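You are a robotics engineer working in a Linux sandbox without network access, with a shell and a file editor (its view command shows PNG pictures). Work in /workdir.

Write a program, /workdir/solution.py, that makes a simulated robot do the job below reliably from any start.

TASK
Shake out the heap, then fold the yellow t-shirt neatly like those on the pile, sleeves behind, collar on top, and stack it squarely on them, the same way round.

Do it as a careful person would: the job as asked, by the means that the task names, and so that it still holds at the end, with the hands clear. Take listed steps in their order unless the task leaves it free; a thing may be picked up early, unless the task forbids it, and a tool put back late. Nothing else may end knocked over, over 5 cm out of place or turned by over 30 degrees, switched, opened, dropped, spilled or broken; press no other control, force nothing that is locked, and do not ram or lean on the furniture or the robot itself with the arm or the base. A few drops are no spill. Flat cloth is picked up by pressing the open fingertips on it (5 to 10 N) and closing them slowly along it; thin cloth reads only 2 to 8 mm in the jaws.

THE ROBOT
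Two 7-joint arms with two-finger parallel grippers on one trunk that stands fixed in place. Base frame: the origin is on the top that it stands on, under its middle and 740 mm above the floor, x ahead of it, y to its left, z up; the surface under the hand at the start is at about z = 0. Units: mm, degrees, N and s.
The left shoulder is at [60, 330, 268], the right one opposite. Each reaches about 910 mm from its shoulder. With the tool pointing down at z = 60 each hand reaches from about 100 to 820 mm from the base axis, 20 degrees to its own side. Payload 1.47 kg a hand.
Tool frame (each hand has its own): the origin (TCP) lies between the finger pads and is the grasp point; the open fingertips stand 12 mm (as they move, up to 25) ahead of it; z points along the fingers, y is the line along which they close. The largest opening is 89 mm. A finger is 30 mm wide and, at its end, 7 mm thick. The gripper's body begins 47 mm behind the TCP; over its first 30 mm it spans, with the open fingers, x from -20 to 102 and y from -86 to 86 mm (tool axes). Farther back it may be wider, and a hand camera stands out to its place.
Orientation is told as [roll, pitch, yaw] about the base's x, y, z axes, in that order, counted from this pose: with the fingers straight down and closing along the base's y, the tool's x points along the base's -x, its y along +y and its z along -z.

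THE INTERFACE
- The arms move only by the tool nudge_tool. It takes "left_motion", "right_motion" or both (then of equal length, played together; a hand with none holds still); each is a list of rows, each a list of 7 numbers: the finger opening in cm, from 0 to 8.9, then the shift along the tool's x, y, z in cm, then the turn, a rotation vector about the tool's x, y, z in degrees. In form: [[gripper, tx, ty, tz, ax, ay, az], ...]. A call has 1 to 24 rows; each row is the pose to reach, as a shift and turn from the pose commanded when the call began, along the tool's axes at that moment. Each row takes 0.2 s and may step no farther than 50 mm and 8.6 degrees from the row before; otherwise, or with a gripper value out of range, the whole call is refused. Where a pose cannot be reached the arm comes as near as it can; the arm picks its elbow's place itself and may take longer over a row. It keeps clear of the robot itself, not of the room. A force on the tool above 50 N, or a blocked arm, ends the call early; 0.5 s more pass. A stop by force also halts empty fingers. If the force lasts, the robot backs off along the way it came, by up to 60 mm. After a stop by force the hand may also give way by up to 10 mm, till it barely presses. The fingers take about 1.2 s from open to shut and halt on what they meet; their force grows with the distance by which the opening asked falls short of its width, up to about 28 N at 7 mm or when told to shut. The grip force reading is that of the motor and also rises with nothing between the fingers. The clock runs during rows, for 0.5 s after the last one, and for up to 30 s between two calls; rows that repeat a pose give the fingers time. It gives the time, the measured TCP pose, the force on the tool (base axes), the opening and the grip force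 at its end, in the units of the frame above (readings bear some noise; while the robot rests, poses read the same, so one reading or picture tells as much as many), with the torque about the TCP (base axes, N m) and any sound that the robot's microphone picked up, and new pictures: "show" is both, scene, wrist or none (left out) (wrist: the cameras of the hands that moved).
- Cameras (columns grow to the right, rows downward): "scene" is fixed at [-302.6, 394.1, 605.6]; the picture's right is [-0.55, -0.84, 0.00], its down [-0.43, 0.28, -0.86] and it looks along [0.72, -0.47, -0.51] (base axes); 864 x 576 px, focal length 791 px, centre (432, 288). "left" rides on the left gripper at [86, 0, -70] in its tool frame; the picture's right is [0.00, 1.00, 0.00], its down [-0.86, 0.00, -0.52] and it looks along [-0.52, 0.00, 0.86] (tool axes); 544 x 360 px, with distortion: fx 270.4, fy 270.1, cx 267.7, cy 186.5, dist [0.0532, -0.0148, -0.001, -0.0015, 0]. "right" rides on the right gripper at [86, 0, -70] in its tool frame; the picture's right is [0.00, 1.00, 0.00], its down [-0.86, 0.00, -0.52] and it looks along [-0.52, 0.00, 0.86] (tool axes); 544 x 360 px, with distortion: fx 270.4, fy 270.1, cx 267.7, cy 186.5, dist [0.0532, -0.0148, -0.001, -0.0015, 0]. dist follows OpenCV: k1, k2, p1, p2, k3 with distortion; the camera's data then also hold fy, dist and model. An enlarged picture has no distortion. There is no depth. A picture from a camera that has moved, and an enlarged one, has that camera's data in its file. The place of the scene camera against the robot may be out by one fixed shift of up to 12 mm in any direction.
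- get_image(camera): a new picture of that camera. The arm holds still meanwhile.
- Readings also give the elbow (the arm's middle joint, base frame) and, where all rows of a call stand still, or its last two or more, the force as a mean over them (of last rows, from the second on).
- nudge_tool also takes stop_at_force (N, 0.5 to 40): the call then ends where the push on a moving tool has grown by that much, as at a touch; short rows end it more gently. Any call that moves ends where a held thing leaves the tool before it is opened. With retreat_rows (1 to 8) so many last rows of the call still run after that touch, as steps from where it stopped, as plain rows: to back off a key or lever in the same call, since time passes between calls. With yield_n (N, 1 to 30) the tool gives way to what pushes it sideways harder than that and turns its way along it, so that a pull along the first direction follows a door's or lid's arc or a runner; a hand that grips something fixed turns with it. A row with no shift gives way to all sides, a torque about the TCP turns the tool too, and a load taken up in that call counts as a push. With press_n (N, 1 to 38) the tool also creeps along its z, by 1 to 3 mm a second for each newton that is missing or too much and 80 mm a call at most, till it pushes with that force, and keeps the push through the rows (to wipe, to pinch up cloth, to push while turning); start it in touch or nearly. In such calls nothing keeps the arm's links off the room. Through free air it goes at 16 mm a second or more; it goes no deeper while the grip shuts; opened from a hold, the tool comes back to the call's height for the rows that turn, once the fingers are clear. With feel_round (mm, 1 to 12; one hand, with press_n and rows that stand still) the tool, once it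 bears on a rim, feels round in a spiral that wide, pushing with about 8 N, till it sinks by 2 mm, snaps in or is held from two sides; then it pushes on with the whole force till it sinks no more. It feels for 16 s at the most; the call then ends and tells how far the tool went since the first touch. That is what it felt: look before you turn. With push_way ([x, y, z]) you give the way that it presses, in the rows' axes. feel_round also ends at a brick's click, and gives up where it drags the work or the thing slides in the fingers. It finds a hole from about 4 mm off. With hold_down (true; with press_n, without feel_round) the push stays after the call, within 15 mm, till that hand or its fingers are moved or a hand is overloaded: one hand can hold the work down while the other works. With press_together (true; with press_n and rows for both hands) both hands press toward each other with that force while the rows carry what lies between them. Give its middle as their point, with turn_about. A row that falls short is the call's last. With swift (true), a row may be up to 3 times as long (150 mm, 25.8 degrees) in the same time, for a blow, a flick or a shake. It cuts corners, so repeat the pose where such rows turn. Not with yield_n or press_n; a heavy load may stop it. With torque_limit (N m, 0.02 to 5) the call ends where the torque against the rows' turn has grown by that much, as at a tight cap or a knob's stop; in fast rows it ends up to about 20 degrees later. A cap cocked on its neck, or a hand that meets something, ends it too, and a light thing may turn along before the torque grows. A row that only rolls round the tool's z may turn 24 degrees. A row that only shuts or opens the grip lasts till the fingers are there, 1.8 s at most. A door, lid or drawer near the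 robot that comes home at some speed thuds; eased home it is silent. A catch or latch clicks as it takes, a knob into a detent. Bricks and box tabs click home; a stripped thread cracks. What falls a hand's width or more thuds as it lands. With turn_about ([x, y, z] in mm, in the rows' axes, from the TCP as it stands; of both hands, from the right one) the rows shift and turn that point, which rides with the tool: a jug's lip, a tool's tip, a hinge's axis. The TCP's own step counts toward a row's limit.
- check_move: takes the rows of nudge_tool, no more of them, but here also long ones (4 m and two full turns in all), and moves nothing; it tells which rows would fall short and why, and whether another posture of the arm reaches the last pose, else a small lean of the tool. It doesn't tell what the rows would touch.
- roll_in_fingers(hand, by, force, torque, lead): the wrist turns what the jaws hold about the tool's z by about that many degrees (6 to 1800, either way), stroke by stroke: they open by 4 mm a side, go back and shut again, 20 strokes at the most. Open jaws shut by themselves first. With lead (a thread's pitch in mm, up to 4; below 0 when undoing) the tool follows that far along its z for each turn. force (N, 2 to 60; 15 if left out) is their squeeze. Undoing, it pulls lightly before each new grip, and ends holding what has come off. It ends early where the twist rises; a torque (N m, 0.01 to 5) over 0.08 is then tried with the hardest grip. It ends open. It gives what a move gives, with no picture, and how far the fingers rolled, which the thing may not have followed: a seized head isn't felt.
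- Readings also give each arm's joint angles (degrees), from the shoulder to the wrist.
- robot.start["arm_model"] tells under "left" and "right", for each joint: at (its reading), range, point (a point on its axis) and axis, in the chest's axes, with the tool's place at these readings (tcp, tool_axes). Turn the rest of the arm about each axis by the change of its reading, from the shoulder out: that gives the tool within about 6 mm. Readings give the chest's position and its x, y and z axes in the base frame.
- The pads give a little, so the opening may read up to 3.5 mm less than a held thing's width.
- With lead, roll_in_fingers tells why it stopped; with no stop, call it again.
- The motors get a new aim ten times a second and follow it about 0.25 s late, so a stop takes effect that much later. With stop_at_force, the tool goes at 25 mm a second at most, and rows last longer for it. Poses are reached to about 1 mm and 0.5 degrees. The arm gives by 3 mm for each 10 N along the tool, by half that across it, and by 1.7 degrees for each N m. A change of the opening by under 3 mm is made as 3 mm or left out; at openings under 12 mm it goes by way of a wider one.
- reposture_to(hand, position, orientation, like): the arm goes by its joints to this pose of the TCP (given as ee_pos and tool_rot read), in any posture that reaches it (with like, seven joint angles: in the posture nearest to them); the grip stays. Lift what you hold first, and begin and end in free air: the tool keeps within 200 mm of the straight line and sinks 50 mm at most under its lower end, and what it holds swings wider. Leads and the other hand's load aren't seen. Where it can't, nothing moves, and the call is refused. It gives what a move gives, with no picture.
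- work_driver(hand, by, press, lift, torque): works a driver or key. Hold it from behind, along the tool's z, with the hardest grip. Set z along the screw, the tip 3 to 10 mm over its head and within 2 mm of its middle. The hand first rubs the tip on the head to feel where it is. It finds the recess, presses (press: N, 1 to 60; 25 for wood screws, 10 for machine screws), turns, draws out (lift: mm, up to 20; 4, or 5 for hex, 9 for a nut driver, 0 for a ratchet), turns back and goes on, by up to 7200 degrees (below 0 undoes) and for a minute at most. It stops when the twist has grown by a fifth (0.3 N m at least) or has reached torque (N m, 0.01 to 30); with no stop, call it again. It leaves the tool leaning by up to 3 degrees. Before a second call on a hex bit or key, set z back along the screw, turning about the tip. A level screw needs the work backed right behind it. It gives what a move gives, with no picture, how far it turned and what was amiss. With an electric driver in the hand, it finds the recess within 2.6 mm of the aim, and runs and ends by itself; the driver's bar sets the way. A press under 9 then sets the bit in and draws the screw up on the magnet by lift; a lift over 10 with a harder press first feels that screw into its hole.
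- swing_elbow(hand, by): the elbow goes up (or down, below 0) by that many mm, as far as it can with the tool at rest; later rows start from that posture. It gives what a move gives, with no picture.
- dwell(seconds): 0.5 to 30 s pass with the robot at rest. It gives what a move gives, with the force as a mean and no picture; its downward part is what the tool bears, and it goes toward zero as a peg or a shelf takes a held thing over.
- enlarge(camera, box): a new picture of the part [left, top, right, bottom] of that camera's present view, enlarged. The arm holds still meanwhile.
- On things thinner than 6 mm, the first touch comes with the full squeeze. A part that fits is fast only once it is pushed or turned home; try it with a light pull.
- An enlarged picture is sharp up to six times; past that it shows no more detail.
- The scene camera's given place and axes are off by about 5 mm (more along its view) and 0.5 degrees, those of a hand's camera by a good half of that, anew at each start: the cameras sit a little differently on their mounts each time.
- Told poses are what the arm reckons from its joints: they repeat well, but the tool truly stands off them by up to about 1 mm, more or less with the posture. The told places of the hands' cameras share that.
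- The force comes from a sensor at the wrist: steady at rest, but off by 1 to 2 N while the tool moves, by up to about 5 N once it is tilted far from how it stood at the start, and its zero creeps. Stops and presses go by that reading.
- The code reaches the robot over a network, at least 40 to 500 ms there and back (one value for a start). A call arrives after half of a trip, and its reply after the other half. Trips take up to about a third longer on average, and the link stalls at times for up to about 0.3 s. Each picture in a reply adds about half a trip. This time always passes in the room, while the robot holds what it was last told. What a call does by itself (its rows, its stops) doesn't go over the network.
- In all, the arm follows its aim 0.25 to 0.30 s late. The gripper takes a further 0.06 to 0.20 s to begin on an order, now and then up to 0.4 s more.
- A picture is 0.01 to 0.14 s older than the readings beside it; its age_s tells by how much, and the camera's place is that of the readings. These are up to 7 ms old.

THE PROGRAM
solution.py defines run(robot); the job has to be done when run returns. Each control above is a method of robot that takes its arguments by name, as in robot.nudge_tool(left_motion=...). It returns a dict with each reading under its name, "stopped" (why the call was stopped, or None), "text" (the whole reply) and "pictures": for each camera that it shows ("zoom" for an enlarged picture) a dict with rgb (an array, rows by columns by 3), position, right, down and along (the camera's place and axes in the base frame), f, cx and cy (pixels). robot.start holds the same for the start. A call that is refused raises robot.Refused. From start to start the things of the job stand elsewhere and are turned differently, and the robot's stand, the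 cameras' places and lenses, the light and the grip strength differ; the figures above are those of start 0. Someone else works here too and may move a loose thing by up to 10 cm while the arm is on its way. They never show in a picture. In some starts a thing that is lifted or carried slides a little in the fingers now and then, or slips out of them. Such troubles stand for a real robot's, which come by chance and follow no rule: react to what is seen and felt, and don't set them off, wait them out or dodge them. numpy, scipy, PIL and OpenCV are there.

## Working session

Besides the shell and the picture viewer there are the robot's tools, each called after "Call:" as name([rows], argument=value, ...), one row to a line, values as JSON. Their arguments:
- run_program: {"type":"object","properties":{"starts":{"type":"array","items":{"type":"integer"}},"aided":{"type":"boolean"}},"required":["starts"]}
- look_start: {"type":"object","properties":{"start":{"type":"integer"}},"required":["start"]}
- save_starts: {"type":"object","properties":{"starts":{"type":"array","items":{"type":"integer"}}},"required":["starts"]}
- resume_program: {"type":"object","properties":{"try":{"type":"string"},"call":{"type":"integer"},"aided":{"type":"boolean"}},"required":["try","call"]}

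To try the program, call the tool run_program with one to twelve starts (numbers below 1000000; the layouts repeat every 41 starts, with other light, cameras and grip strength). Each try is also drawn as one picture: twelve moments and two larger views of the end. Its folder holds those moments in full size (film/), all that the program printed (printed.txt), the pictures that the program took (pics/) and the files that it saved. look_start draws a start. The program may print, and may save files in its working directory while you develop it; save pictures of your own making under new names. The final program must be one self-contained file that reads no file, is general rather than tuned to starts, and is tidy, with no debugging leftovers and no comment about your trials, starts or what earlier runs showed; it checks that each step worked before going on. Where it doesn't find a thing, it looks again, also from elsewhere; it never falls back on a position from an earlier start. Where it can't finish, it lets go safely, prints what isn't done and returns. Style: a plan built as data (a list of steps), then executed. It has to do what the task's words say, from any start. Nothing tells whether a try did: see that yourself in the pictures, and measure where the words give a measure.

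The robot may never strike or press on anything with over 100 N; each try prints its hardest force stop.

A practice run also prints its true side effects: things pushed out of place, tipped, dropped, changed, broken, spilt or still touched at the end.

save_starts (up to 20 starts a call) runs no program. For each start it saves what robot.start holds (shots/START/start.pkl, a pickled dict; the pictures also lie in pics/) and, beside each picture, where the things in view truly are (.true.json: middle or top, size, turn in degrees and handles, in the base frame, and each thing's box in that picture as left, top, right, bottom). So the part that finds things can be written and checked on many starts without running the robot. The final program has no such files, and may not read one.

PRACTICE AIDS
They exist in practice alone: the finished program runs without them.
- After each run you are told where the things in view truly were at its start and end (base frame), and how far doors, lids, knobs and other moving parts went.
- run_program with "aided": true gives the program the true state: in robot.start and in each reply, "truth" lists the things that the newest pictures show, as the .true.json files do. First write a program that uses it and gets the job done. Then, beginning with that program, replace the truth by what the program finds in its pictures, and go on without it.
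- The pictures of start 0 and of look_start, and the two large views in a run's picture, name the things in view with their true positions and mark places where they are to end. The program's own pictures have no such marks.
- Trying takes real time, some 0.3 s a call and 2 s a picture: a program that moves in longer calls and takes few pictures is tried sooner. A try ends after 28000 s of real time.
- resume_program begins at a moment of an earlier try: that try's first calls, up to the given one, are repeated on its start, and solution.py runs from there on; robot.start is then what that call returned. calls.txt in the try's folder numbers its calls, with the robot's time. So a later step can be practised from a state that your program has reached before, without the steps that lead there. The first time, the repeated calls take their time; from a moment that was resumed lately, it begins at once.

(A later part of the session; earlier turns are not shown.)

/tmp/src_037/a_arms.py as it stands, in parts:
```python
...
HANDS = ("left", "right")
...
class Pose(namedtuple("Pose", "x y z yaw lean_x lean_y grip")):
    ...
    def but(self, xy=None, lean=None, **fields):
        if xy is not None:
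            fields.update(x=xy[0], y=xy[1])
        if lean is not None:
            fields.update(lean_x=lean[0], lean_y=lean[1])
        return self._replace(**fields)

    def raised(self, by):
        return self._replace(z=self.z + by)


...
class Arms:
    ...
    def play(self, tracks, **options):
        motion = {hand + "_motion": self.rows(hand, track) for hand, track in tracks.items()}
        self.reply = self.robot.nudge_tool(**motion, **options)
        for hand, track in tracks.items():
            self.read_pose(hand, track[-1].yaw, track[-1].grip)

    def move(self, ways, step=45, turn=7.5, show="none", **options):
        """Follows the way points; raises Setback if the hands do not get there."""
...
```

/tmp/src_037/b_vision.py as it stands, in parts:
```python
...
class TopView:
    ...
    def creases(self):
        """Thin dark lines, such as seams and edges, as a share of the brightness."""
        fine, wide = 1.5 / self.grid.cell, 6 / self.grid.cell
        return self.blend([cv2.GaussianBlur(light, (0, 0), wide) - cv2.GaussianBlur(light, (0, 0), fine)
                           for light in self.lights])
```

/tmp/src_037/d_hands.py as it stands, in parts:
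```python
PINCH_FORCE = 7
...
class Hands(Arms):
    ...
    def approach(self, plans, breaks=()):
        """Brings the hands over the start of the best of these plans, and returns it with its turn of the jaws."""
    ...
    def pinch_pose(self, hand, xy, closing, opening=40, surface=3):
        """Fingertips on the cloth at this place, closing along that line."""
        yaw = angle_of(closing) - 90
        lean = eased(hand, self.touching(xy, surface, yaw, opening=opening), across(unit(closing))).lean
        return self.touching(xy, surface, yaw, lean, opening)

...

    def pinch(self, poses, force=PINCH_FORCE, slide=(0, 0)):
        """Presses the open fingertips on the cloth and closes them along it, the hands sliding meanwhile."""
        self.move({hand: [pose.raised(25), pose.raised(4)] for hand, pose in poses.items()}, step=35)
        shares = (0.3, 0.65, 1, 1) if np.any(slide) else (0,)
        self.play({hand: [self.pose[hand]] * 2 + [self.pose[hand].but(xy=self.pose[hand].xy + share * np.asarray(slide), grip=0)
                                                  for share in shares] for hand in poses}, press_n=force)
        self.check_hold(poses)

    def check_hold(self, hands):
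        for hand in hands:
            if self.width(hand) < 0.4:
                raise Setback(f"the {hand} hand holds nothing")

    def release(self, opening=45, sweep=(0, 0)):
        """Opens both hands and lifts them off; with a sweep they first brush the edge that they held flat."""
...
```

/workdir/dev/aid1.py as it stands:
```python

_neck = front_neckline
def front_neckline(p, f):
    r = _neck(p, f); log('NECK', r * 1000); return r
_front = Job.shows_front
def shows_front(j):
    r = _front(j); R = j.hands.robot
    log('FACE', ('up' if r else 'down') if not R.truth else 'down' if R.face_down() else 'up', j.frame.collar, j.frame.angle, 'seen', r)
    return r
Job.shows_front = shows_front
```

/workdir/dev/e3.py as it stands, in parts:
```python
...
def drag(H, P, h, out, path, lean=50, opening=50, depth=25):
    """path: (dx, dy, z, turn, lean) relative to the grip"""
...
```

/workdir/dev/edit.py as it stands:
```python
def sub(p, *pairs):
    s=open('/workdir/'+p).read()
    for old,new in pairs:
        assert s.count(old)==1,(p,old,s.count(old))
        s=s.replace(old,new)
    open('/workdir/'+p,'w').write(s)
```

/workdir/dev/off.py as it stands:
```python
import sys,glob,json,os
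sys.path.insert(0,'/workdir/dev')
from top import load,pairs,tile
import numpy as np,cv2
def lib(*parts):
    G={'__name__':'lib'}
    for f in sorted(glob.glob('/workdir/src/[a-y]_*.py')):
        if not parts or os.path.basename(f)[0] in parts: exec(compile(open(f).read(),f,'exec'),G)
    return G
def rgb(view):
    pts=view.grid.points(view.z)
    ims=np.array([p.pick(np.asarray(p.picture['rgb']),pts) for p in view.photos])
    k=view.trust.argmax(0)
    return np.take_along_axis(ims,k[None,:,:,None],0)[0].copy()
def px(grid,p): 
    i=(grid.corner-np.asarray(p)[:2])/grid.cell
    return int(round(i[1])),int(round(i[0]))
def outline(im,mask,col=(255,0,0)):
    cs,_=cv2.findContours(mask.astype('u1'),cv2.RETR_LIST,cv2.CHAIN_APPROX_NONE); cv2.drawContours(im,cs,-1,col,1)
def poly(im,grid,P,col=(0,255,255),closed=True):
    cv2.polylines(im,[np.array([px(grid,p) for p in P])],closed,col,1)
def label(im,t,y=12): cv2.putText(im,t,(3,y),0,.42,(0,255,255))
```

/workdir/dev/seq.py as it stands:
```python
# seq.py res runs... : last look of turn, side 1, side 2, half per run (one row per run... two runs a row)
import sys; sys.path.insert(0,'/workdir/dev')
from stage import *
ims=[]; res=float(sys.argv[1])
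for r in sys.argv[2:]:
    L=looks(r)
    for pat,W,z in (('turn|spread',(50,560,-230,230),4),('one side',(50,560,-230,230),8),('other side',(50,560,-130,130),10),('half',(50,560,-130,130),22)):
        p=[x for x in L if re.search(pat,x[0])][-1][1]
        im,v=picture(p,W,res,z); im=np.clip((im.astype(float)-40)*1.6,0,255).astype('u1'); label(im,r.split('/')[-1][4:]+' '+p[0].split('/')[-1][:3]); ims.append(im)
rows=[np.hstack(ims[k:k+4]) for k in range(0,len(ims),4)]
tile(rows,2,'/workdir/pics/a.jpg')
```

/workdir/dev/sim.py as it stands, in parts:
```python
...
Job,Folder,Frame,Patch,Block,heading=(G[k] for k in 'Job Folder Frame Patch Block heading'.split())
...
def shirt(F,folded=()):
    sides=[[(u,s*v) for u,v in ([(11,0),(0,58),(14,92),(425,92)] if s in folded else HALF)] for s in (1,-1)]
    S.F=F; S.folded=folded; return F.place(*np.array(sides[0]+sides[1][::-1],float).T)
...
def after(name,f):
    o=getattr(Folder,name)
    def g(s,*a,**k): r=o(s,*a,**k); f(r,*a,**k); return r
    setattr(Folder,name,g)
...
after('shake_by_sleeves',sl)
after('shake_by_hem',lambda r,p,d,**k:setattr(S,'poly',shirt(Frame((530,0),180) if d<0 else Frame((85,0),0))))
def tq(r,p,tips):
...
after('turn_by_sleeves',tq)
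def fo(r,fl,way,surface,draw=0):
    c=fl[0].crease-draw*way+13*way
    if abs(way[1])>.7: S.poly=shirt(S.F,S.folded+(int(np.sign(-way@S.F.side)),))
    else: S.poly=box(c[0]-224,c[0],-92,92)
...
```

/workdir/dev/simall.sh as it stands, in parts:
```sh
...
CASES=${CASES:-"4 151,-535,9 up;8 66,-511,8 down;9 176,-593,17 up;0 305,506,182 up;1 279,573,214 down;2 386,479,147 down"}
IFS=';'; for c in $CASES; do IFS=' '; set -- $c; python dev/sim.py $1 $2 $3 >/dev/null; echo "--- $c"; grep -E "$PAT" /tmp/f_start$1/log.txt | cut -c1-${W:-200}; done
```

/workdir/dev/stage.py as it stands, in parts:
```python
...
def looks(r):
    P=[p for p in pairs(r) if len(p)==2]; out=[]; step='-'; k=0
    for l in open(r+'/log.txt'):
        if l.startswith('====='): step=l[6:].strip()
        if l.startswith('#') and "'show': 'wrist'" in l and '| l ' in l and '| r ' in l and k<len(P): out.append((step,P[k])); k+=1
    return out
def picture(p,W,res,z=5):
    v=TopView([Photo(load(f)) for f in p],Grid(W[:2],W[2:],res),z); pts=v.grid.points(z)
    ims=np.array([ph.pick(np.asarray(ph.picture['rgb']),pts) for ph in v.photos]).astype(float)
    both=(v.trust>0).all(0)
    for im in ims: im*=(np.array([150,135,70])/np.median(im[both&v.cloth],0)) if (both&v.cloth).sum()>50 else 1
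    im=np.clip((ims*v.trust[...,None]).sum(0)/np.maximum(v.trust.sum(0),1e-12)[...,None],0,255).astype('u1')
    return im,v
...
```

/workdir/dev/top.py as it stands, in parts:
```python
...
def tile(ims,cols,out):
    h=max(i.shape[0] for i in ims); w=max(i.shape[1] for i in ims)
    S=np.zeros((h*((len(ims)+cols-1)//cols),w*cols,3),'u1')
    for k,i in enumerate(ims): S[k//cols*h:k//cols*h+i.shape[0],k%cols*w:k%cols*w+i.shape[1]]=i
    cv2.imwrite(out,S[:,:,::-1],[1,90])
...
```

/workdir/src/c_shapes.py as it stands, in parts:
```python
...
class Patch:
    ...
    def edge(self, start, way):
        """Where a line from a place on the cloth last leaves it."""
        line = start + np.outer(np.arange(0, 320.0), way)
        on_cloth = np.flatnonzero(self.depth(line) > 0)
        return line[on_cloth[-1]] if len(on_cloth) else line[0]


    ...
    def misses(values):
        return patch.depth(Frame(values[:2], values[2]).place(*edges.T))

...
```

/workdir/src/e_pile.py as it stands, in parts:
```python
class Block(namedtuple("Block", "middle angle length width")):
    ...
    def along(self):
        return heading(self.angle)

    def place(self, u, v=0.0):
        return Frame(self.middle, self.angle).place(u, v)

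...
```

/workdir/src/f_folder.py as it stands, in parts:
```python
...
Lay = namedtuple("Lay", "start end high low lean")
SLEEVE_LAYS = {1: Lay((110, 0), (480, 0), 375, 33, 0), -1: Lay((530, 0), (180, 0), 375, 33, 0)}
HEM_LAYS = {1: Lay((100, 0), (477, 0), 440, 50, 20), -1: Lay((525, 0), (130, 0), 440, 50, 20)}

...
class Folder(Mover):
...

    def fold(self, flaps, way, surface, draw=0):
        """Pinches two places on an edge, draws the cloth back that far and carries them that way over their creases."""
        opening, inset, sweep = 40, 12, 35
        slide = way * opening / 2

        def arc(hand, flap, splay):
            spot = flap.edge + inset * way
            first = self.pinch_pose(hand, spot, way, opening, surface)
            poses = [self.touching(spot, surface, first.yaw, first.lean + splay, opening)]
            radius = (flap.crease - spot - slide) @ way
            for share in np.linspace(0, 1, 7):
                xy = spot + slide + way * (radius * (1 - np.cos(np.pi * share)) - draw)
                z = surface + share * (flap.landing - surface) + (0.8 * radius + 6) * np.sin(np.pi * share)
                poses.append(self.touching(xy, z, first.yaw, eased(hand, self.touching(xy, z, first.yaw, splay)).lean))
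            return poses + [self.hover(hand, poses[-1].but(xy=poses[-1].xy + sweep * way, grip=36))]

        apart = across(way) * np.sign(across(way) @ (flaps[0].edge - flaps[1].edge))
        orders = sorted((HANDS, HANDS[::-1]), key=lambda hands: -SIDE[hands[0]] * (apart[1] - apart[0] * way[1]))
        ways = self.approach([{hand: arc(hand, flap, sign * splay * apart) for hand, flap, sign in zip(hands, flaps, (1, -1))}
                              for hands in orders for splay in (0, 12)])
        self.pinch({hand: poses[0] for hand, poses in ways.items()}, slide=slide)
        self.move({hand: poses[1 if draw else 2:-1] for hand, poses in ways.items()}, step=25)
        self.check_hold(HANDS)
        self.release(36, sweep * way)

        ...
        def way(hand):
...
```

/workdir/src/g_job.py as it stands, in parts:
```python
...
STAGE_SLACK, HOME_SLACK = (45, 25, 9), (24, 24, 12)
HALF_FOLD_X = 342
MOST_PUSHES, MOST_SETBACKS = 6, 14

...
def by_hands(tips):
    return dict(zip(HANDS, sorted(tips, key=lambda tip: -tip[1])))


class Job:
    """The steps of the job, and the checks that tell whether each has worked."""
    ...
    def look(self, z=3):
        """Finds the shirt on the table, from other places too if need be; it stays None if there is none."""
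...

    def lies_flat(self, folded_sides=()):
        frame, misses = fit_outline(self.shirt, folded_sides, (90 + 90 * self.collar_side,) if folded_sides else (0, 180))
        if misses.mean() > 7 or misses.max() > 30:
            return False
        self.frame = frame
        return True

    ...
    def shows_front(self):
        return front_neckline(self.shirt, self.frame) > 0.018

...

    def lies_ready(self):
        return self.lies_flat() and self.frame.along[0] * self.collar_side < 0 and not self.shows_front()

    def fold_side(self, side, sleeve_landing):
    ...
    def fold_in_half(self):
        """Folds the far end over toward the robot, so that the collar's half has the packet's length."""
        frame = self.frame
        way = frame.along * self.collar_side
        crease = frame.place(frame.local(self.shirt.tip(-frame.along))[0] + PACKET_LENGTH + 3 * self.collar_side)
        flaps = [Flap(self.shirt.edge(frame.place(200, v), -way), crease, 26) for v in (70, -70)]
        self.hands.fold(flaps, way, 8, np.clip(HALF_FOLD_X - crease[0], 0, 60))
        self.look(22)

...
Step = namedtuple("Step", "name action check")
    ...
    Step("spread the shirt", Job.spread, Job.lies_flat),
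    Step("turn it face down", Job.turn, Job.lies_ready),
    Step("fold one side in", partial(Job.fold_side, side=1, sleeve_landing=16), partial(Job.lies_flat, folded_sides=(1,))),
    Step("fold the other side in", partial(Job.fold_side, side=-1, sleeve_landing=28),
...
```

View /workdir/pics/a.jpg

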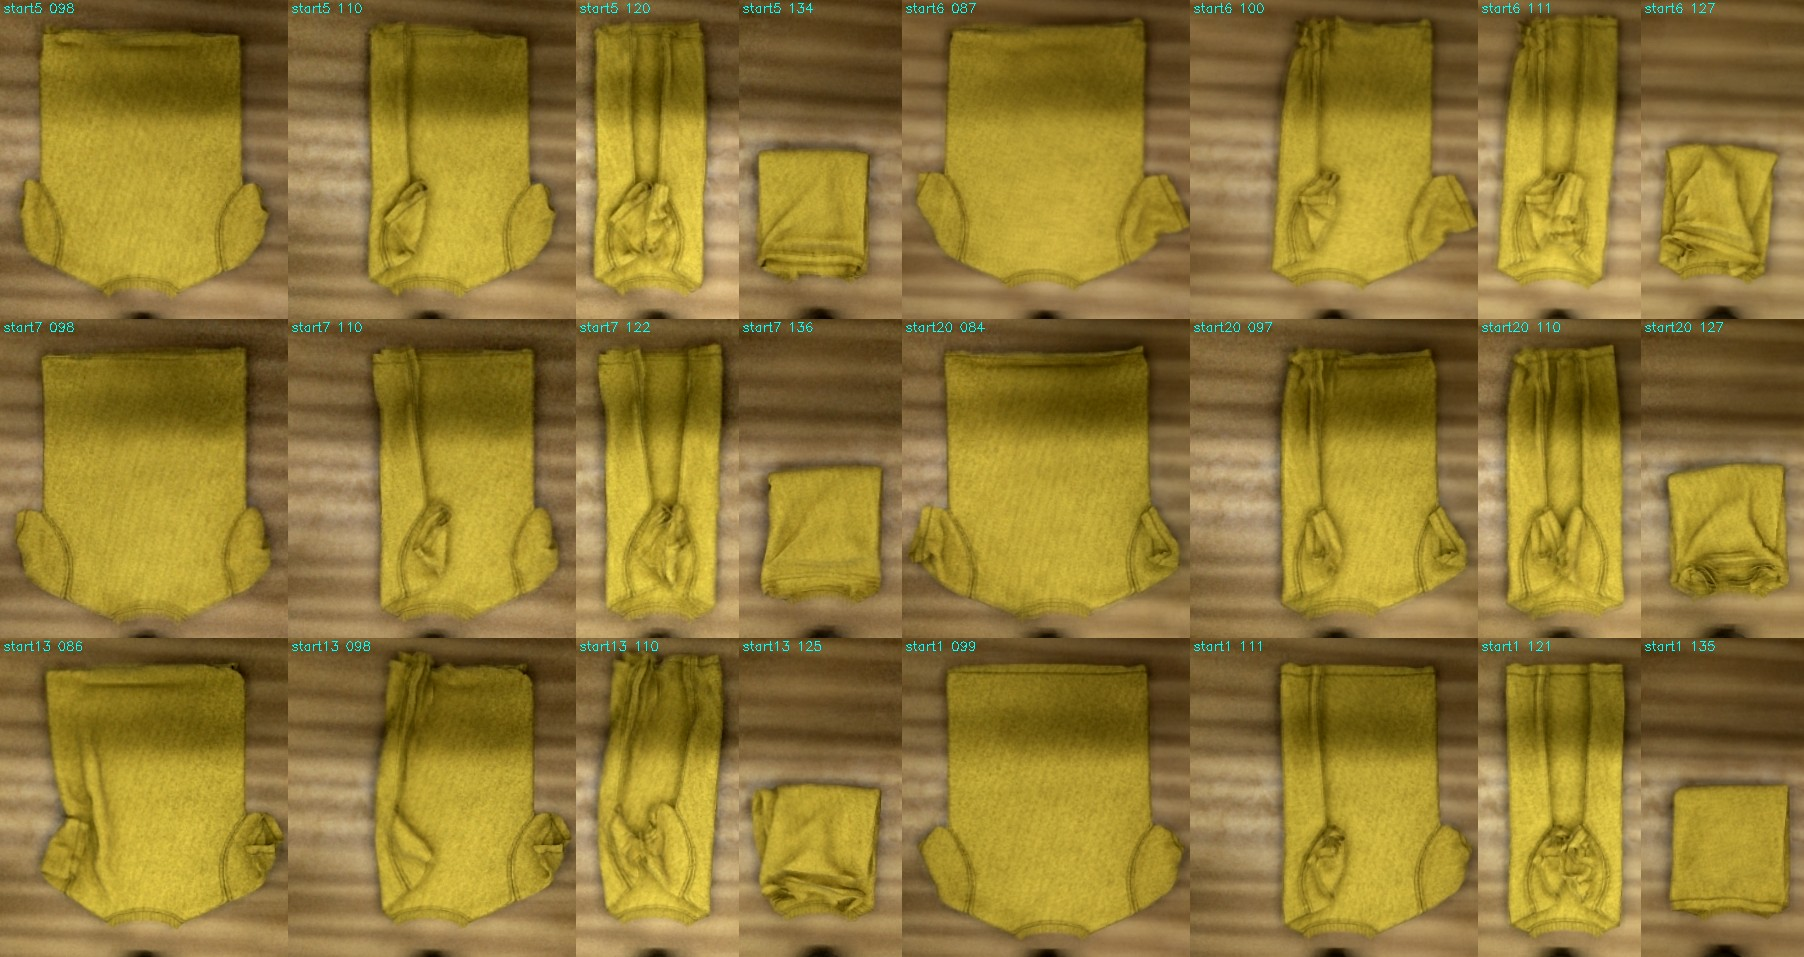

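```bash
cd /workdir && cat > dev/hem2.py <<'EOF'
import sys; sys.path.insert(0,'/workdir/dev')
from stage import *
ims=[]
for r in sys.argv[1:]:
    L=looks(r)
    for p in [x for x in L if re.search('turn|spread',x[0])][-2:]:
        im,v=picture(p[1],(400,550,-200,200),0.6,4); im=np.clip((im.astype(float)-60)*2.2,0,255).astype('u1'); label(im,r.split('/')[-1][4:]+' '+p[1][0].split('/')[-1][:3]); ims.append(im)
tile(ims,2,'/workdir/pics/a.jpg')
EOF
python dev/hem2.py runs/038_start{5,6,20,13,7,1}; for s in 5 6 7 20 13 1 21; do echo "--- $s"; grep -E "press_n|=====" runs/038_start$s/log.txt | sed -E 's/.*\| l (\[[^]]*\]).* (w[0-9.]+) e.*\| r (\[[^]]*\]).* (w[0-9.]+) e.*/   \1 \2 \3 \4/' | tr '\n' ' ' | sed 's/===== /\n/g' | grep "\["; done
```

```text
--- 5
shake out the heap    [295, 99, 27] w6.4 [134, -4, 30] w7.2 
spread the shirt    [270, 118, 27] w3.6 [264, -134, 27] w3.2 
turn it face down    [384, 175, 28] w7.2 [412, -195, 27] w4.4    [484, 98, 28] w4.8 [138, 90, 30] w7.6    [396, 96, 27] w4.8 [391, -159, 27] w6.0 
fold one side in    [490, 132, 27] w2.8 [213, 168, 29] w3.6 
fold the other side in    [203, -161, 29] w5.2 [490, -122, 28] w3.6 
fold it in half    [491, 81, 30] w3.6 [498, -58, 30] w4.0 
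--- 6
shake out the heap    [300, 96, 30] w6.3 [140, -3, 27] w6.3 
spread the shirt    [249, 144, 27] w3.6 [260, -106, 27] w3.6 
turn it face down    [396, 169, 29] w6.1 [378, -175, 28] w6.3    [390, 116, 27] w4.8 [389, -135, 28] w4.0 
fold one side in    [241, 174, 28] w4.8 [502, 120, 28] w3.6 
fold the other side in    [193, -174, 27] w3.6 [497, -122, 27] w5.7 
fold it in half    [490, 58, 31] w5.2 [502, -81, 29] w3.1 
--- 7
shake out the heap    [290, 96, 27] w6.0 [132, -11, 29] w4.8 
spread the shirt    [270, 125, 26] w3.6 [263, -138, 27] w3.2 
turn it face down    [386, 171, 28] w7.2 [390, -183, 28] w6.4    [472, 82, 28] w8.0 [134, 82, 30] w8.4    [390, 142, 27] w3.6 [398, -127, 27] w3.6 
fold one side in    [478, 132, 26] w3.2 [203, 173, 29] w3.6 
fold the other side in    [168, -170, 27] w3.6 [484, -131, 27] w2.8 
fold it in half    [480, 59, 28] w6.0 [488, -79, 30] w4.0 
--- 20
shake out the heap    [299, 98, 30] w6.4 [139, -7, 27] w6.4 
spread the shirt    [247, 146, 27] w3.7 [259, -109, 27] w3.2 
turn it face down    [393, 174, 29] w6.0 [397, -169, 29] w7.6    [405, 136, 27] w5.3 [415, -132, 27] w3.7 
fold one side in    [482, 130, 27] w2.8 [169, 169, 28] w4.4 
fold the other side in    [170, -182, 29] w3.9 [484, -131, 27] w3.2 
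fold it in half    [474, 64, 29] w6.0 [488, -74, 30] w3.7 
--- 13
shake out the heap    [297, 97, 30] w7.3 [136, -6, 27] w6.0 
spread the shirt    [249, 154, 27] w3.1 [256, -106, 27] w3.6 
turn it face down    [386, 169, 29] w6.8 [374, -171, 29] w6.0    [386, 119, 28] w4.7 [383, -124, 27] w6.0 
fold one side in    [488, 124, 27] w3.1 [180, 127, 28] w3.6 
fold the other side in    [230, -182, 29] w4.4 [496, -125, 26] w2.9 
fold it in half    [504, 53, 30] w4.7 [503, -86, 29] w2.3 
--- 1
shake out the heap    [296, 94, 27] w5.9 [136, -10, 30] w6.3 
spread the shirt    [270, 113, 27] w4.4 [266, -138, 27] w3.7 
turn it face down    [392, 178, 28] w6.3 [400, -196, 28] w4.4    [484, 89, 28] w5.2 [138, 91, 27] w8.1    [404, 114, 27] w3.7 [400, -144, 27] w3.7 
fold one side in    [486, 128, 27] w3.3 [210, 166, 29] w4.4 
fold the other side in    [208, -184, 29] w2.2 [488, -131, 27] w2.2 
fold it in half    [490, 59, 29] w4.8 [487, -79, 29] w4.8 
--- 21
shake out the heap    [296, 97, 27] w5.5 [138, -11, 30] w6.7 
spread the shirt    [270, 114, 27] w5.9 [271, -142, 27] w4.8 
turn it face down    [390, 170, 29] w6.3 [400, -219, 27] w4.1    [477, 99, 27] w4.8 [150, 96, 28] w8.1    [418, 106, 27] w3.7 [406, -159, 27] w3.3 
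fold one side in    [490, 129, 27] w3.0 [210, 167, 29] w5.5 
fold the other side in    [196, -178, 31] w3.7 [487, -131, 27] w3.0 
fold it in half    [488, 60, 31] w4.1 [488, -78, 31] w4.4 
```

View /workdir/pics/a.jpg

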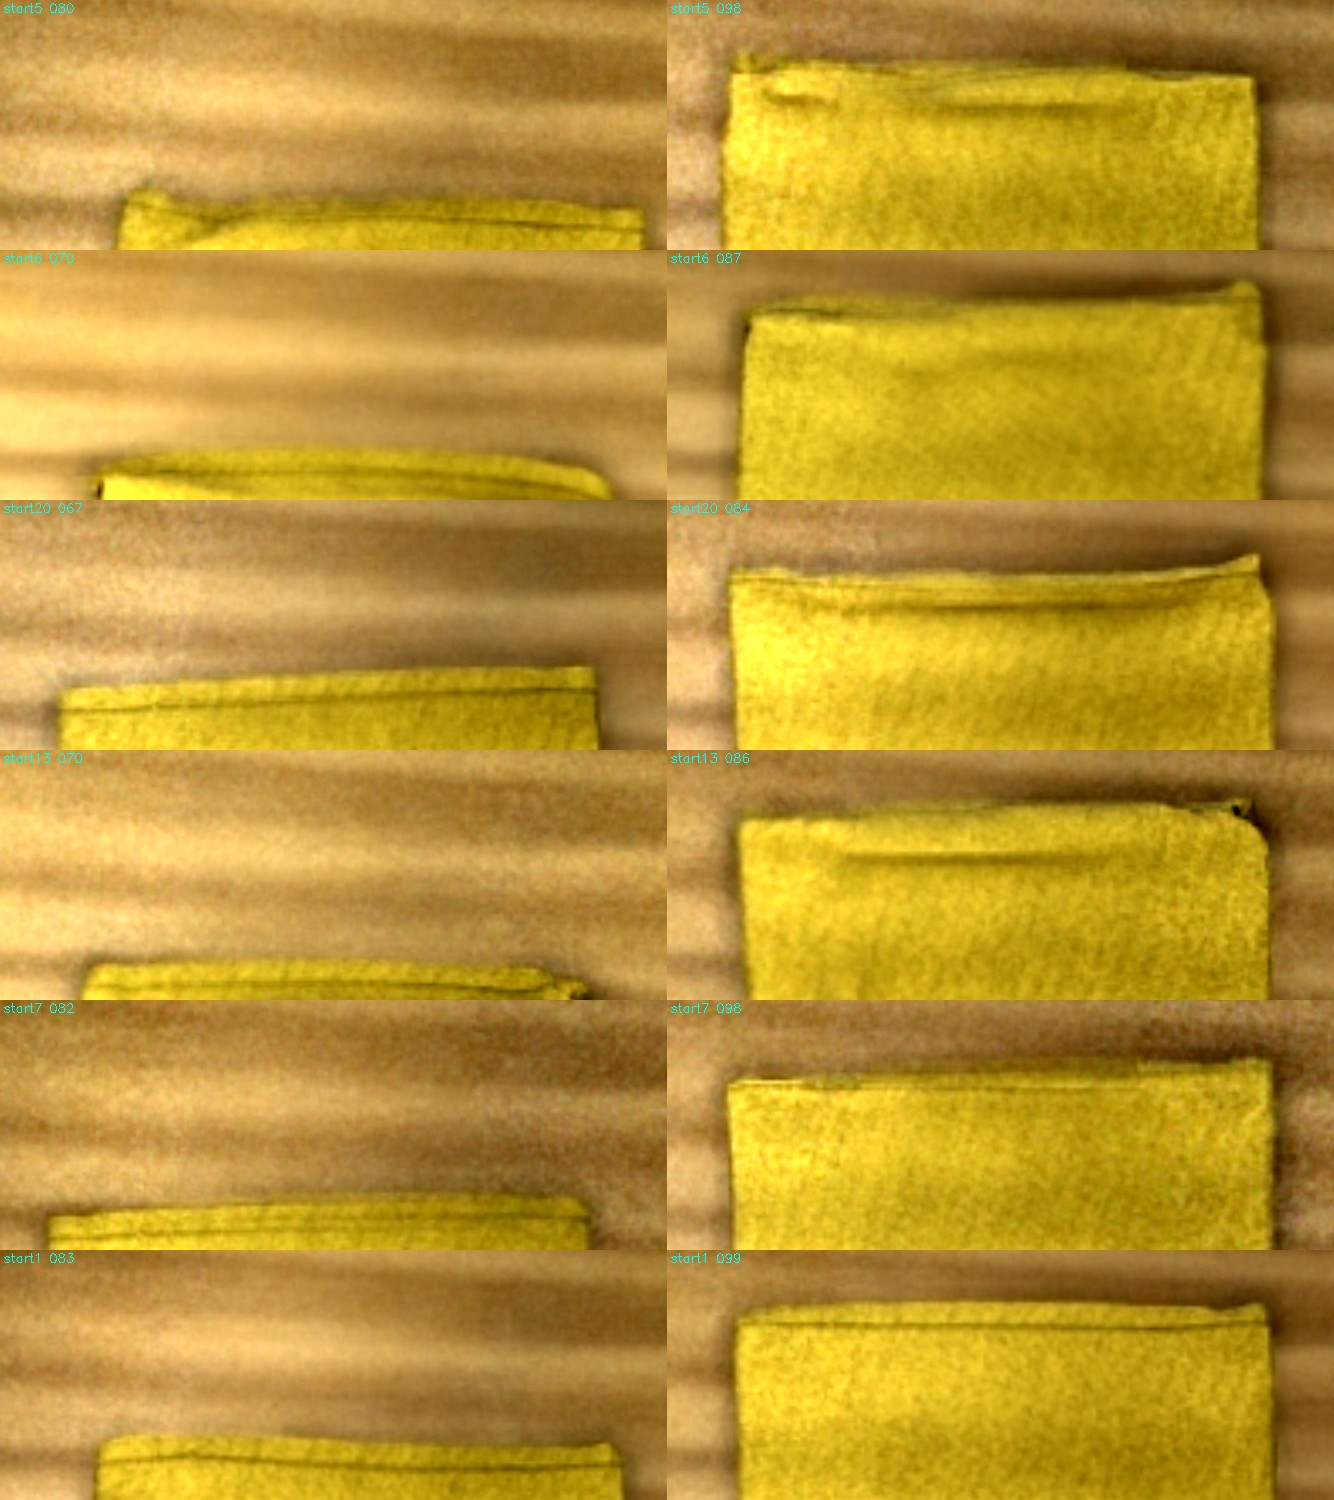

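```bash
cd /workdir && for r in runs/038_* ; do echo -n "${r:9}: "; grep -B3 -E "CHECK (spread|turn|fold one|fold the)" $r/log.txt | grep -E "^FIT" | sed -E 's/FIT.*\] (-?[0-9.]+) miss/ \1 |/' | tr '\n' ';'; echo; done; grep -h "^HEM" runs/038_*/log.txt | awk '{print $NF}' | sort -n | uniq | tr '\n' ' '; grep -h "FACE" runs/038_*/log.txt | awk '{print $2,$NF}' | sort | uniq -c; grep -h NECK runs/038_*/log.txt | awk '{print $2}' | sort -n | tr '\n' ' '
```

```text
start1:  178.6 | 2.7 7.6; 0.3 | 2.4 10.1; 0.9 | 2.1 7.9; -0.1 | 2.8 8.1;
start10:  179.5 | 1.1 4.4; 179.6 | 1.6 6.0; 179.9 | 1.6 5.6; 179.2 | 1.5 6.0;
start11:  179.6 | 1.8 3.5; 180.2 | 2.1 5.0; 180.2 | 1.5 5.3; 179.7 | 2.1 4.3;
start13:  179.4 | 1.7 4.7; 3.9 | 6.7 16.8; -2.0 | 5.2 14.1; -3.7 | 2.6 9.9;
start20:  179.6 | 1.8 6.8; 0.1 | 2.9 8.0; 0.3 | 3.1 12.5; 0.9 | 2.6 11.6;
start21:  178.7 | 2.2 7.0; -0.5 | 2.8 10.4; 0.1 | 1.7 7.9; -0.7 | 1.8 8.4;
start27:  180.0 | 1.7 5.7; 180.5 | 2.3 6.7; 181.1 | 2.6 6.1; 181.1 | 2.2 6.7;
start28:  180.0 | 1.4 5.9; 180.0 | 1.4 5.9; 179.2 | 2.3 6.5; 178.8 | 2.4 8.3;
start5:  180.1 | 2.5 9.1; -0.5 | 2.9 9.8; -0.6 | 2.4 13.5; -0.1 | 2.5 5.1;
start6:  177.9 | 3.1 7.2; -1.4 | 4.9 10.1; -1.6 | 5.5 31.4; -4.1 | 4.8 15.9;
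start7:  180.6 | 3.4 8.1; 1.6 | 1.5 7.3; 0.9 | 2.3 7.8; -0.7 | 2.8 15.8;
start8:  179.5 | 1.5 6.6; 179.6 | 1.9 5.8; 180.1 | 1.6 4.9; 179.4 | 2.9 8.5;
200.2 290.9 296.3 296.6 296.9 297.8 301.8 302.6 303.0 303.2 303.8 306.0 306.8 307.1 308.3 309.3 309.7 309.9 310.6 313.0 313.2 314.9 320.2      17 down False
      7 up True
3.4 3.5 3.9 4.2 4.6 4.6 4.7 5.1 5.7 6.0 6.5 6.5 6.9 7.3 8.1 8.4 8.9 39.7 40.7 50.3 55.7 58.5 58.7 59.7 
```

```bash
cd /workdir && PYTHONPATH=dev python - <<'EOF'
from edit import sub
sub('src/d_hands.py',
('''    def pinch(self, poses, force=PINCH_FORCE, slide=(0, 0)):
        """Presses the open fingertips on the cloth and closes them along it, the hands sliding meanwhile."""
        self.move({hand: [pose.raised(25), pose.raised(4)] for hand, pose in poses.items()}, step=35)
        shares = (0.3, 0.65, 1, 1) if np.any(slide) else (0,)
        self.play({hand: [self.pose[hand]] * 2 + [self.pose[hand].but(xy=self.pose[hand].xy + share * np.asarray(slide), grip=0)
                                                  for share in shares] for hand in poses}, press_n=force)
        self.check_hold(poses)
''','''    def press(self, poses, slides, grip):
        """Presses the open fingertips on the cloth, and slides the hands along it while they go to that opening."""
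        self.move({hand: [pose.raised(25), pose.raised(4)] for hand, pose in poses.items()}, step=35)
        self.play({hand: [self.pose[hand]] * 2 + [self.pose[hand].but(xy=self.pose[hand].xy + slide, grip=grip) for slide in slides]
                   for hand in poses}, press_n=PINCH_FORCE)

    def pinch(self, poses, slide=(0, 0)):
        self.press(poses, np.outer((0.3, 0.65, 1, 1), slide) if np.any(slide) else [slide], 0)
        self.check_hold(poses)
'''))
sub('src/f_folder.py',
('''HEM_LAYS = {1: Lay((100, 0), (477, 0), 440, 50, 20), -1: Lay((525, 0), (130, 0), 440, 50, 20)}''',
'''HEM_LAYS = {1: Lay((145, 0), (522, 0), 440, 50, 20), -1: Lay((511, 0), (116, 0), 440, 50, 20)}'''),
('''    def fold(self, flaps, way, surface, draw=0):
        """Pinches two places on an edge, draws the cloth back that far and carries them that way over their creases."""
''','''    def drag(self, spots, shift):
        """Draws the cloth along the table under the fingertips, which unrolls its trailing edge."""
        opening = 30
        starts = {hand: self.pinch_pose(hand, spots[hand] + shift, shift, opening) for hand in HANDS}
        ways = self.approach([{hand: [pose.but(xy=pose.xy - shift), pose] for hand, pose in starts.items()}])
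        self.press({hand: way[0] for hand, way in ways.items()}, np.outer(np.linspace(0, 1, 7), shift), opening)
        self.release(opening)

    def fold(self, flaps, way, surface, draw=0, tilt=0):
        """Pinches two places on an edge, draws the cloth back that far and carries them that way over their creases.

        A tilt lowers the outer finger, so that it takes every layer of a thick edge.
        """
'''),
('first.lean + splay, opening)]','first.lean + splay - tilt * way, opening)]'),
)
sub('src/g_job.py',
('''HALF_FOLD_X = 342
''','''NEAREST_X, HALF_FOLD_X = 85, 342
'''),
('''    def lies_flat(self, folded_sides=()):''','''    def lies_flat(self, folded_sides=(), slack=7):'''),
('''misses.mean() > 7 or misses.max() > 30:''','''misses.mean() > slack or misses.max() > 4.5 * slack:'''),
('''    def lies_ready(self):
        return self.lies_flat() and self.frame.along[0] * self.collar_side < 0 and not self.shows_front()
''','''    def lies_turned(self, slack=7):
        return self.lies_flat(slack=slack) and self.frame.along[0] * self.collar_side < 0 and not self.shows_front()

    def smooth(self):
        """Unrolls the hem, if that is the end to be folded over, by drawing the shirt toward the robot by its shoulders."""
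        frame = self.frame
        if self.collar_side < 0 and frame.collar[0] > NEAREST_X + 15:
            self.hands.drag(by_hands(frame.place(50, v) for v in (105, -105)), (NEAREST_X - frame.collar[0]) * frame.along)
            self.look()
'''),
('''Job.turn, Job.lies_ready),
''','''Job.turn, Job.lies_turned),
    Step("draw it smooth", Job.smooth, partial(Job.lies_turned, slack=4.4)),
'''),
('''np.clip(HALF_FOLD_X - crease[0], 0, 60))''','''np.clip(HALF_FOLD_X - crease[0], 0, 60), tilt=6)'''),
)
sub('dev/sim.py',('Frame((530,0),180) if d<0 else Frame((85,0),0))))','''Frame((508,0),180) if d<0 else Frame((135,0),0))))
after('drag',lambda r,*a:setattr(S,'poly',shirt(Frame((85,0),0))))'''),('def fo(r,fl,way,surface,draw=0):','def fo(r,fl,way,surface,draw=0,tilt=0):'))
EOF
CASES="4 151,-535,9 up;0 305,506,182 up;1 279,573,214 down" PAT='why|PRINT|FAILED|room|Error|END|LEFT|=====' bash dev/simall.sh 2>&1 | tail -90 | cut -c1-200
```

```text
--- 4 151,-535,9 up
===== find the pile
===== shake out the heap
    rooms [9, 25] 0.1s
===== spread the shirt
    rooms [3, 10, -25, -18, 30] 0.2s
===== turn it face down
    rooms [10, 38] 0.0s
    rooms [2, 2, 2, 2, 11, 39] 0.2s
    rooms [-8, -1, -36, -30, 30] 0.2s
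===== draw it smooth
===== fold one side in
    rooms [4, 4, 4, 4, 13, 23] 0.2s
    rooms [-4, 41] 0.0s
===== fold the other side in
    rooms [9, 23] 0.1s
    rooms [6, 4, 35] 0.1s
===== fold it in half
    rooms [-33, 30] 0.1s
    rooms [-33, 27] 0.0s
===== push the pile near
===== stack the shirt
    rooms [6, 6, 6, 6, -30, 32] 0.5s
===== push the pile back
END
--- 0 305,506,182 up
===== find the pile
===== shake out the heap
    rooms [9, 25] 0.1s
===== spread the shirt
    rooms [3, 10, -25, -18, 30] 0.2s
===== turn it face down
===== draw it smooth
    rooms [-3, 0, -47, -36, -9, 0, -47, -36, 17, 17, -21, -15] 0.4s
===== fold one side in
    rooms [5, 6, 1, 2, -6, 35] 0.2s
    rooms [12, 47] 0.0s
===== fold the other side in
    rooms [-6, 35] 0.1s
    rooms [11, 47] 0.0s
===== fold it in half
    rooms [-33, 30] 0.1s
    rooms [-33, 27] 0.0s
===== push the pile near
===== stack the shirt
    rooms [6, 6, 6, 6, -30, 32] 0.5s
===== push the pile back
END
--- 1 279,573,214 down
===== find the pile
===== shake out the heap
    rooms [9, 25] 0.1s
===== spread the shirt
    rooms [3, 10, -25, -18, 30] 0.2s
===== turn it face down
    rooms [10, 38] 0.0s
    rooms [2, 2, 2, 2, 11, 39] 0.2s
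===== draw it smooth
    rooms [-3, 0, -47, -36, -9, 0, -47, -36, 17, 17, -20, -14] 0.4s
===== fold one side in
    rooms [5, 6, 1, 2, -6, 35] 0.2s
    rooms [12, 47] 0.0s
===== fold the other side in
    rooms [-6, 35] 0.1s
    rooms [11, 47] 0.0s
===== fold it in half
    rooms [-33, 30] 0.1s
    rooms [-33, 27] 0.0s
===== push the pile near
===== stack the shirt
    rooms [6, 6, 6, 6, -30, 32] 0.4s
===== push the pile back
END
```

```bash
cd /workdir && cat > dev/build.sh <<'EOF'
cd /workdir; cat src/[a-y]_*.py dev/dbg.py dev/dbg2.py dev/aid1.py "$@" > solution.py; python -c "import ast;ast.parse(open('solution.py').read())"; rm -rf /tmp/ticket_*; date
EOF
bash dev/build.sh
```

```text
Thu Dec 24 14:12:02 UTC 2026
```

Call:
run_program(starts=[7,5,6,13,20,2,22,8,11,27,17,18], aided=true)

```text
start 7: the program ran to its end; ended at 435 s after 188 calls; force stops 0; side effects: none; picture: runs/039_start7/film.png
truly, at the start (base frame, mm): yellow t-shirt middle [209.0, 48.0, 32.0], its own corners (two of the hem, then the upper outer ends) [[213.0, -31.0, 1.0], [204.0, 41.0, 1.0], [307.0, 98.0, 1.0], [132.0, -7.0, 1.0]], the middle of its top edge [231.0, 132.0, 5.0], 21% lying open; folded yellow t-shirt middle [279.0, 479.0, 31.0], turned -108.0 degrees
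truly, at the end (base frame, mm): yellow t-shirt middle [237.0, 479.0, 54.0], its own corners (two of the hem, then the upper outer ends) [[349.0, 513.0, 46.0], [312.0, 392.0, 46.0], [223.0, 434.0, 60.0], [250.0, 501.0, 46.0]], the middle of its top edge [350.0, 445.0, 43.0], 29% lying open; folded yellow t-shirt middle [273.0, 470.0, 31.0], turned -108.0 degrees

start 5: the program ran to its end; ended at 737 s after 364 calls; force stops 0; side effects: none; picture: runs/039_start5/film.png
truly, at the start (base frame, mm): yellow t-shirt middle [209.0, 48.0, 32.0], its own corners (two of the hem, then the upper outer ends) [[213.0, -31.0, 1.0], [204.0, 41.0, 1.0], [307.0, 97.0, 1.0], [132.0, -7.0, 1.0]], the middle of its top edge [231.0, 132.0, 5.0], 21% lying open
truly, at the end (base frame, mm): yellow t-shirt middle [177.0, -18.0, 11.0], its own corners (two of the hem, then the upper outer ends) [[364.0, 141.0, 12.0], [75.0, 152.0, 2.0], [73.0, -172.0, 22.0], [139.0, -16.0, 8.0]], the middle of its top edge [165.0, -195.0, 8.0], 49% lying open
draw it smooth: out of reach
fold it in half: out of reach
fold it in half: out of reach
spread the shirt: it has not come out right
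spread the shirt: it has not come out right
shake out the heap: it has not come out right
shake out the heap: it has not come out right
spread the shirt: it has not come out right
spread the shirt: it has not come out right
shake out the heap: it has not come out right
draw it smooth: out of reach
fold it in half: out of reach
fold it in half: out of reach
spread the shirt: it has not come out right
Not done: spread the shirt
Not done: turn it face down
Not done: draw it smooth
Not done: fold one side in
Not done: fold the other side in
Not done: fold it in half
Not done: push the pile near
Not done: stack the shirt

start 6: the program ran to its end; ended at 339 s after 140 calls; force stops 0; side effects: none; picture: runs/039_start6/film.png
truly, at the start (base frame, mm): yellow t-shirt middle [227.0, 42.0, 32.0], its own corners (two of the hem, then the upper outer ends) [[223.0, 121.0, 1.0], [232.0, 49.0, 1.0], [129.0, -7.0, 1.0], [304.0, 97.0, 1.0]], the middle of its top edge [205.0, -42.0, 5.0], 20% lying open; folded yellow t-shirt middle [288.0, 511.0, 31.0], turned -63.0 degrees; folded yellow t-shirt middle [295.0, 516.0, 10.0], turned -66.0 degrees
truly, at the end (base frame, mm): yellow t-shirt middle [263.0, 492.0, 58.0], its own corners (two of the hem, then the upper outer ends) [[320.0, 590.0, 48.0], [345.0, 499.0, 50.0], [272.0, 468.0, 54.0], [255.0, 483.0, 57.0]], the middle of its top edge [351.0, 573.0, 43.0], 27% lying open; folded yellow t-shirt middle [287.0, 506.0, 31.0], turned -62.0 degrees

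start 13: the program ran to its end; ended at 398 s after 169 calls; force stops 0; side effects: none; picture: runs/039_start13/film.png
truly, at the start (base frame, mm): yellow t-shirt middle [227.0, 42.0, 32.0], its own corners (two of the hem, then the upper outer ends) [[223.0, 121.0, 1.0], [232.0, 49.0, 1.0], [129.0, -7.0, 1.0], [304.0, 97.0, 1.0]], the middle of its top edge [205.0, -42.0, 5.0], 20% lying open; folded yellow t-shirt middle [341.0, 509.0, 31.0], turned -112.0 degrees; folded yellow t-shirt middle [350.0, 513.0, 10.0], turned -115.0 degrees
truly, at the end (base frame, mm): yellow t-shirt middle [339.0, 513.0, 57.0], its own corners (two of the hem, then the upper outer ends) [[410.0, 517.0, 59.0], [389.0, 438.0, 48.0], [341.0, 481.0, 57.0], [388.0, 505.0, 76.0]], the middle of its top edge [443.0, 474.0, 43.0], 27% lying open; folded yellow t-shirt middle [358.0, 501.0, 31.0], turned -110.0 degrees; folded yellow t-shirt middle [360.0, 499.0, 10.0], turned -111.0 degrees
draw it smooth: out of reach

start 20: the program ran to its end; ended at 291 s after 137 calls; force stops 0; side effects: none; picture: runs/039_start20/film.png
truly, at the start (base frame, mm): yellow t-shirt middle [227.0, 42.0, 32.0], its own corners (two of the hem, then the upper outer ends) [[223.0, 121.0, 1.0], [232.0, 49.0, 1.0], [129.0, -7.0, 1.0], [304.0, 97.0, 1.0]], the middle of its top edge [205.0, -42.0, 5.0], 20% lying open; folded yellow t-shirt middle [368.0, 482.0, 31.0], turned -85.0 degrees; folded yellow t-shirt middle [380.0, 490.0, 10.0], turned -87.0 degrees
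truly, at the end (base frame, mm): yellow t-shirt middle [338.0, 475.0, 56.0], its own corners (two of the hem, then the upper outer ends) [[422.0, 537.0, 46.0], [434.0, 446.0, 45.0], [346.0, 443.0, 57.0], [326.0, 490.0, 59.0]], the middle of its top edge [454.0, 489.0, 43.0], 27% lying open; folded yellow t-shirt middle [365.0, 479.0, 31.0], turned -82.0 degrees

start 2: the program ran to its end; ended at 649 s after 293 calls; force stops 0; side effects: none; picture: runs/039_start2/film.png
truly, at the start (base frame, mm): yellow t-shirt middle [209.0, 48.0, 32.0], its own corners (two of the hem, then the upper outer ends) [[213.0, -31.0, 1.0], [204.0, 41.0, 1.0], [307.0, 98.0, 1.0], [132.0, -7.0, 1.0]], the middle of its top edge [231.0, 132.0, 5.0], 21% lying open; folded yellow t-shirt middle [351.0, 521.0, 31.0], turned -123.0 degrees; folded yellow t-shirt middle [359.0, 523.0, 10.0], turned -126.0 degrees
truly, at the end (base frame, mm): yellow t-shirt middle [324.0, 536.0, 55.0], its own corners (two of the hem, then the upper outer ends) [[407.0, 551.0, 47.0], [347.0, 426.0, 52.0], [374.0, 538.0, 54.0], [384.0, 517.0, 53.0]], the middle of its top edge [411.0, 454.0, 43.0], 31% lying open; folded yellow t-shirt middle [341.0, 527.0, 31.0], turned -122.0 degrees
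draw it smooth: out of reach
fold it in half: out of reach
fold it in half: out of reach
spread the shirt: it has not come out right
shake out the heap: it has not come out right

start 22: the program ran to its end; ended at 335 s after 147 calls; force stops 0; side effects: none; picture: runs/039_start22/film.png
truly, at the start (base frame, mm): yellow t-shirt middle [227.0, 42.0, 32.0], its own corners (two of the hem, then the upper outer ends) [[223.0, 121.0, 1.0], [232.0, 49.0, 1.0], [129.0, -7.0, 1.0], [304.0, 97.0, 1.0]], the middle of its top edge [205.0, -42.0, 5.0], 20% lying open; folded yellow t-shirt middle [348.0, 547.0, 31.0], turned -114.0 degrees
truly, at the end (base frame, mm): yellow t-shirt middle [335.0, 564.0, 55.0], its own corners (two of the hem, then the upper outer ends) [[434.0, 596.0, 43.0], [379.0, 459.0, 55.0], [334.0, 527.0, 57.0], [338.0, 575.0, 58.0]], the middle of its top edge [456.0, 538.0, 43.0], 30% lying open; folded yellow t-shirt middle [357.0, 546.0, 31.0], turned -112.0 degrees; folded yellow t-shirt middle [360.0, 545.0, 10.0], turned -112.0 degrees

start 8: the program ran to its end; ended at 886 s after 427 calls; force stops 0; side effects: none; picture: runs/039_start8/film.png
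truly, at the start (base frame, mm): yellow t-shirt middle [241.0, 2.0, 32.0], its own corners (two of the hem, then the upper outer ends) [[237.0, 81.0, 1.0], [246.0, 9.0, 1.0], [143.0, -47.0, 1.0], [318.0, 57.0, 1.0]], the middle of its top edge [219.0, -82.0, 5.0], 21% lying open
truly, at the end (base frame, mm): yellow t-shirt middle [69.0, -515.0, 54.0], its own corners (two of the hem, then the upper outer ends) [[-47.0, -583.0, 53.0], [-31.0, -490.0, 57.0], [44.0, -452.0, 50.0], [40.0, -496.0, 58.0]], the middle of its top edge [-31.0, -526.0, 49.0], 28% lying open; folded yellow t-shirt middle [69.0, -523.0, 31.0], turned 98.0 degrees; folded yellow t-shirt middle [63.0, -528.0, 10.0], turned 96.0 degrees
fold it in half: stopped in row 5 (right hand): the held thing left the tool; the commanded pose is now the measured one
fold it in half: the right hand holds nothing
spread the shirt: it has not come out right
spread the shirt: it has not come out right
shake out the heap: it has not come out right
spread the shirt: it has not come out right
spread the shirt: out of reach
spread the shirt: it has not come out right
spread the shirt: it has not come out right
shake out the heap: it has not come out right

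start 11: the program ran to its end; ended at 350 s after 150 calls; force stops 0; side effects: none; picture: runs/039_start11/film.png
truly, at the start (base frame, mm): yellow t-shirt middle [241.0, -48.0, 32.0], its own corners (two of the hem, then the upper outer ends) [[237.0, 31.0, 1.0], [246.0, -41.0, 1.0], [143.0, -97.0, 1.0], [318.0, 7.0, 1.0]], the middle of its top edge [219.0, -132.0, 5.0], 21% lying open
truly, at the end (base frame, mm): yellow t-shirt middle [138.0, -531.0, 55.0], its own corners (two of the hem, then the upper outer ends) [[19.0, -518.0, 52.0], [46.0, -467.0, 54.0], [187.0, -492.0, 55.0], [137.0, -551.0, 57.0]], the middle of its top edge [57.0, -478.0, 52.0], 29% lying open; folded yellow t-shirt middle [134.0, -535.0, 31.0], turned 63.0 degrees; folded yellow t-shirt middle [133.0, -534.0, 10.0], turned 62.0 degrees

start 27: the program ran to its end; ended at 421 s after 157 calls; force stops 0; side effects: none; picture: runs/039_start27/film.png
truly, at the start (base frame, mm): yellow t-shirt middle [241.0, 2.0, 32.0], its own corners (two of the hem, then the upper outer ends) [[237.0, 81.0, 1.0], [246.0, 9.0, 1.0], [143.0, -47.0, 1.0], [318.0, 57.0, 1.0]], the middle of its top edge [219.0, -82.0, 5.0], 21% lying open
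truly, at the end (base frame, mm): yellow t-shirt middle [129.0, -578.0, 54.0], its own corners (two of the hem, then the upper outer ends) [[42.0, -649.0, 54.0], [18.0, -557.0, 51.0], [126.0, -538.0, 56.0], [102.0, -584.0, 66.0]], the middle of its top edge [30.0, -609.0, 48.0], 29% lying open; folded yellow t-shirt middle [128.0, -589.0, 31.0], turned 112.0 degrees; folded yellow t-shirt middle [122.0, -586.0, 10.0], turned 110.0 degrees

start 17: the program ran to its end; ended at 366 s after 153 calls; force stops 0; side effects: none; picture: runs/039_start17/film.png
truly, at the start (base frame, mm): yellow t-shirt middle [241.0, -48.0, 32.0], its own corners (two of the hem, then the upper outer ends) [[237.0, 31.0, 1.0], [246.0, -41.0, 1.0], [143.0, -97.0, 1.0], [318.0, 7.0, 1.0]], the middle of its top edge [219.0, -132.0, 5.0], 21% lying open; folded yellow t-shirt middle [176.0, -502.0, 31.0], turned 94.0 degrees; folded yellow t-shirt middle [163.0, -509.0, 10.0], turned 91.0 degrees
truly, at the end (base frame, mm): yellow t-shirt middle [184.0, -498.0, 55.0], its own corners (two of the hem, then the upper outer ends) [[74.0, -556.0, 47.0], [84.0, -464.0, 50.0], [167.0, -479.0, 49.0], [171.0, -516.0, 47.0]], the middle of its top edge [84.0, -514.0, 47.0], 28% lying open; folded yellow t-shirt middle [175.0, -506.0, 31.0], turned 95.0 degrees; folded yellow t-shirt middle [168.0, -506.0, 10.0], turned 94.0 degrees

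start 18: the program ran to its end; ended at 284 s after 118 calls; force stops 0; side effects: none; picture: runs/039_start18/film.png
truly, at the start (base frame, mm): yellow t-shirt middle [223.0, 8.0, 32.0], its own corners (two of the hem, then the upper outer ends) [[227.0, -71.0, 1.0], [218.0, 1.0, 1.0], [321.0, 57.0, 1.0], [146.0, -47.0, 1.0]], the middle of its top edge [245.0, 92.0, 5.0], 20% lying open
truly, at the end (base frame, mm): yellow t-shirt middle [92.0, -522.0, 54.0], its own corners (two of the hem, then the upper outer ends) [[-27.0, -547.0, 51.0], [-5.0, -462.0, 50.0], [93.0, -471.0, 59.0], [105.0, -584.0, 51.0]], the middle of its top edge [-9.0, -513.0, 47.0], 28% lying open; folded yellow t-shirt middle [79.0, -522.0, 31.0], turned 81.0 degrees; folded yellow t-shirt middle [74.0, -514.0, 10.0], turned 80.0 degrees
```

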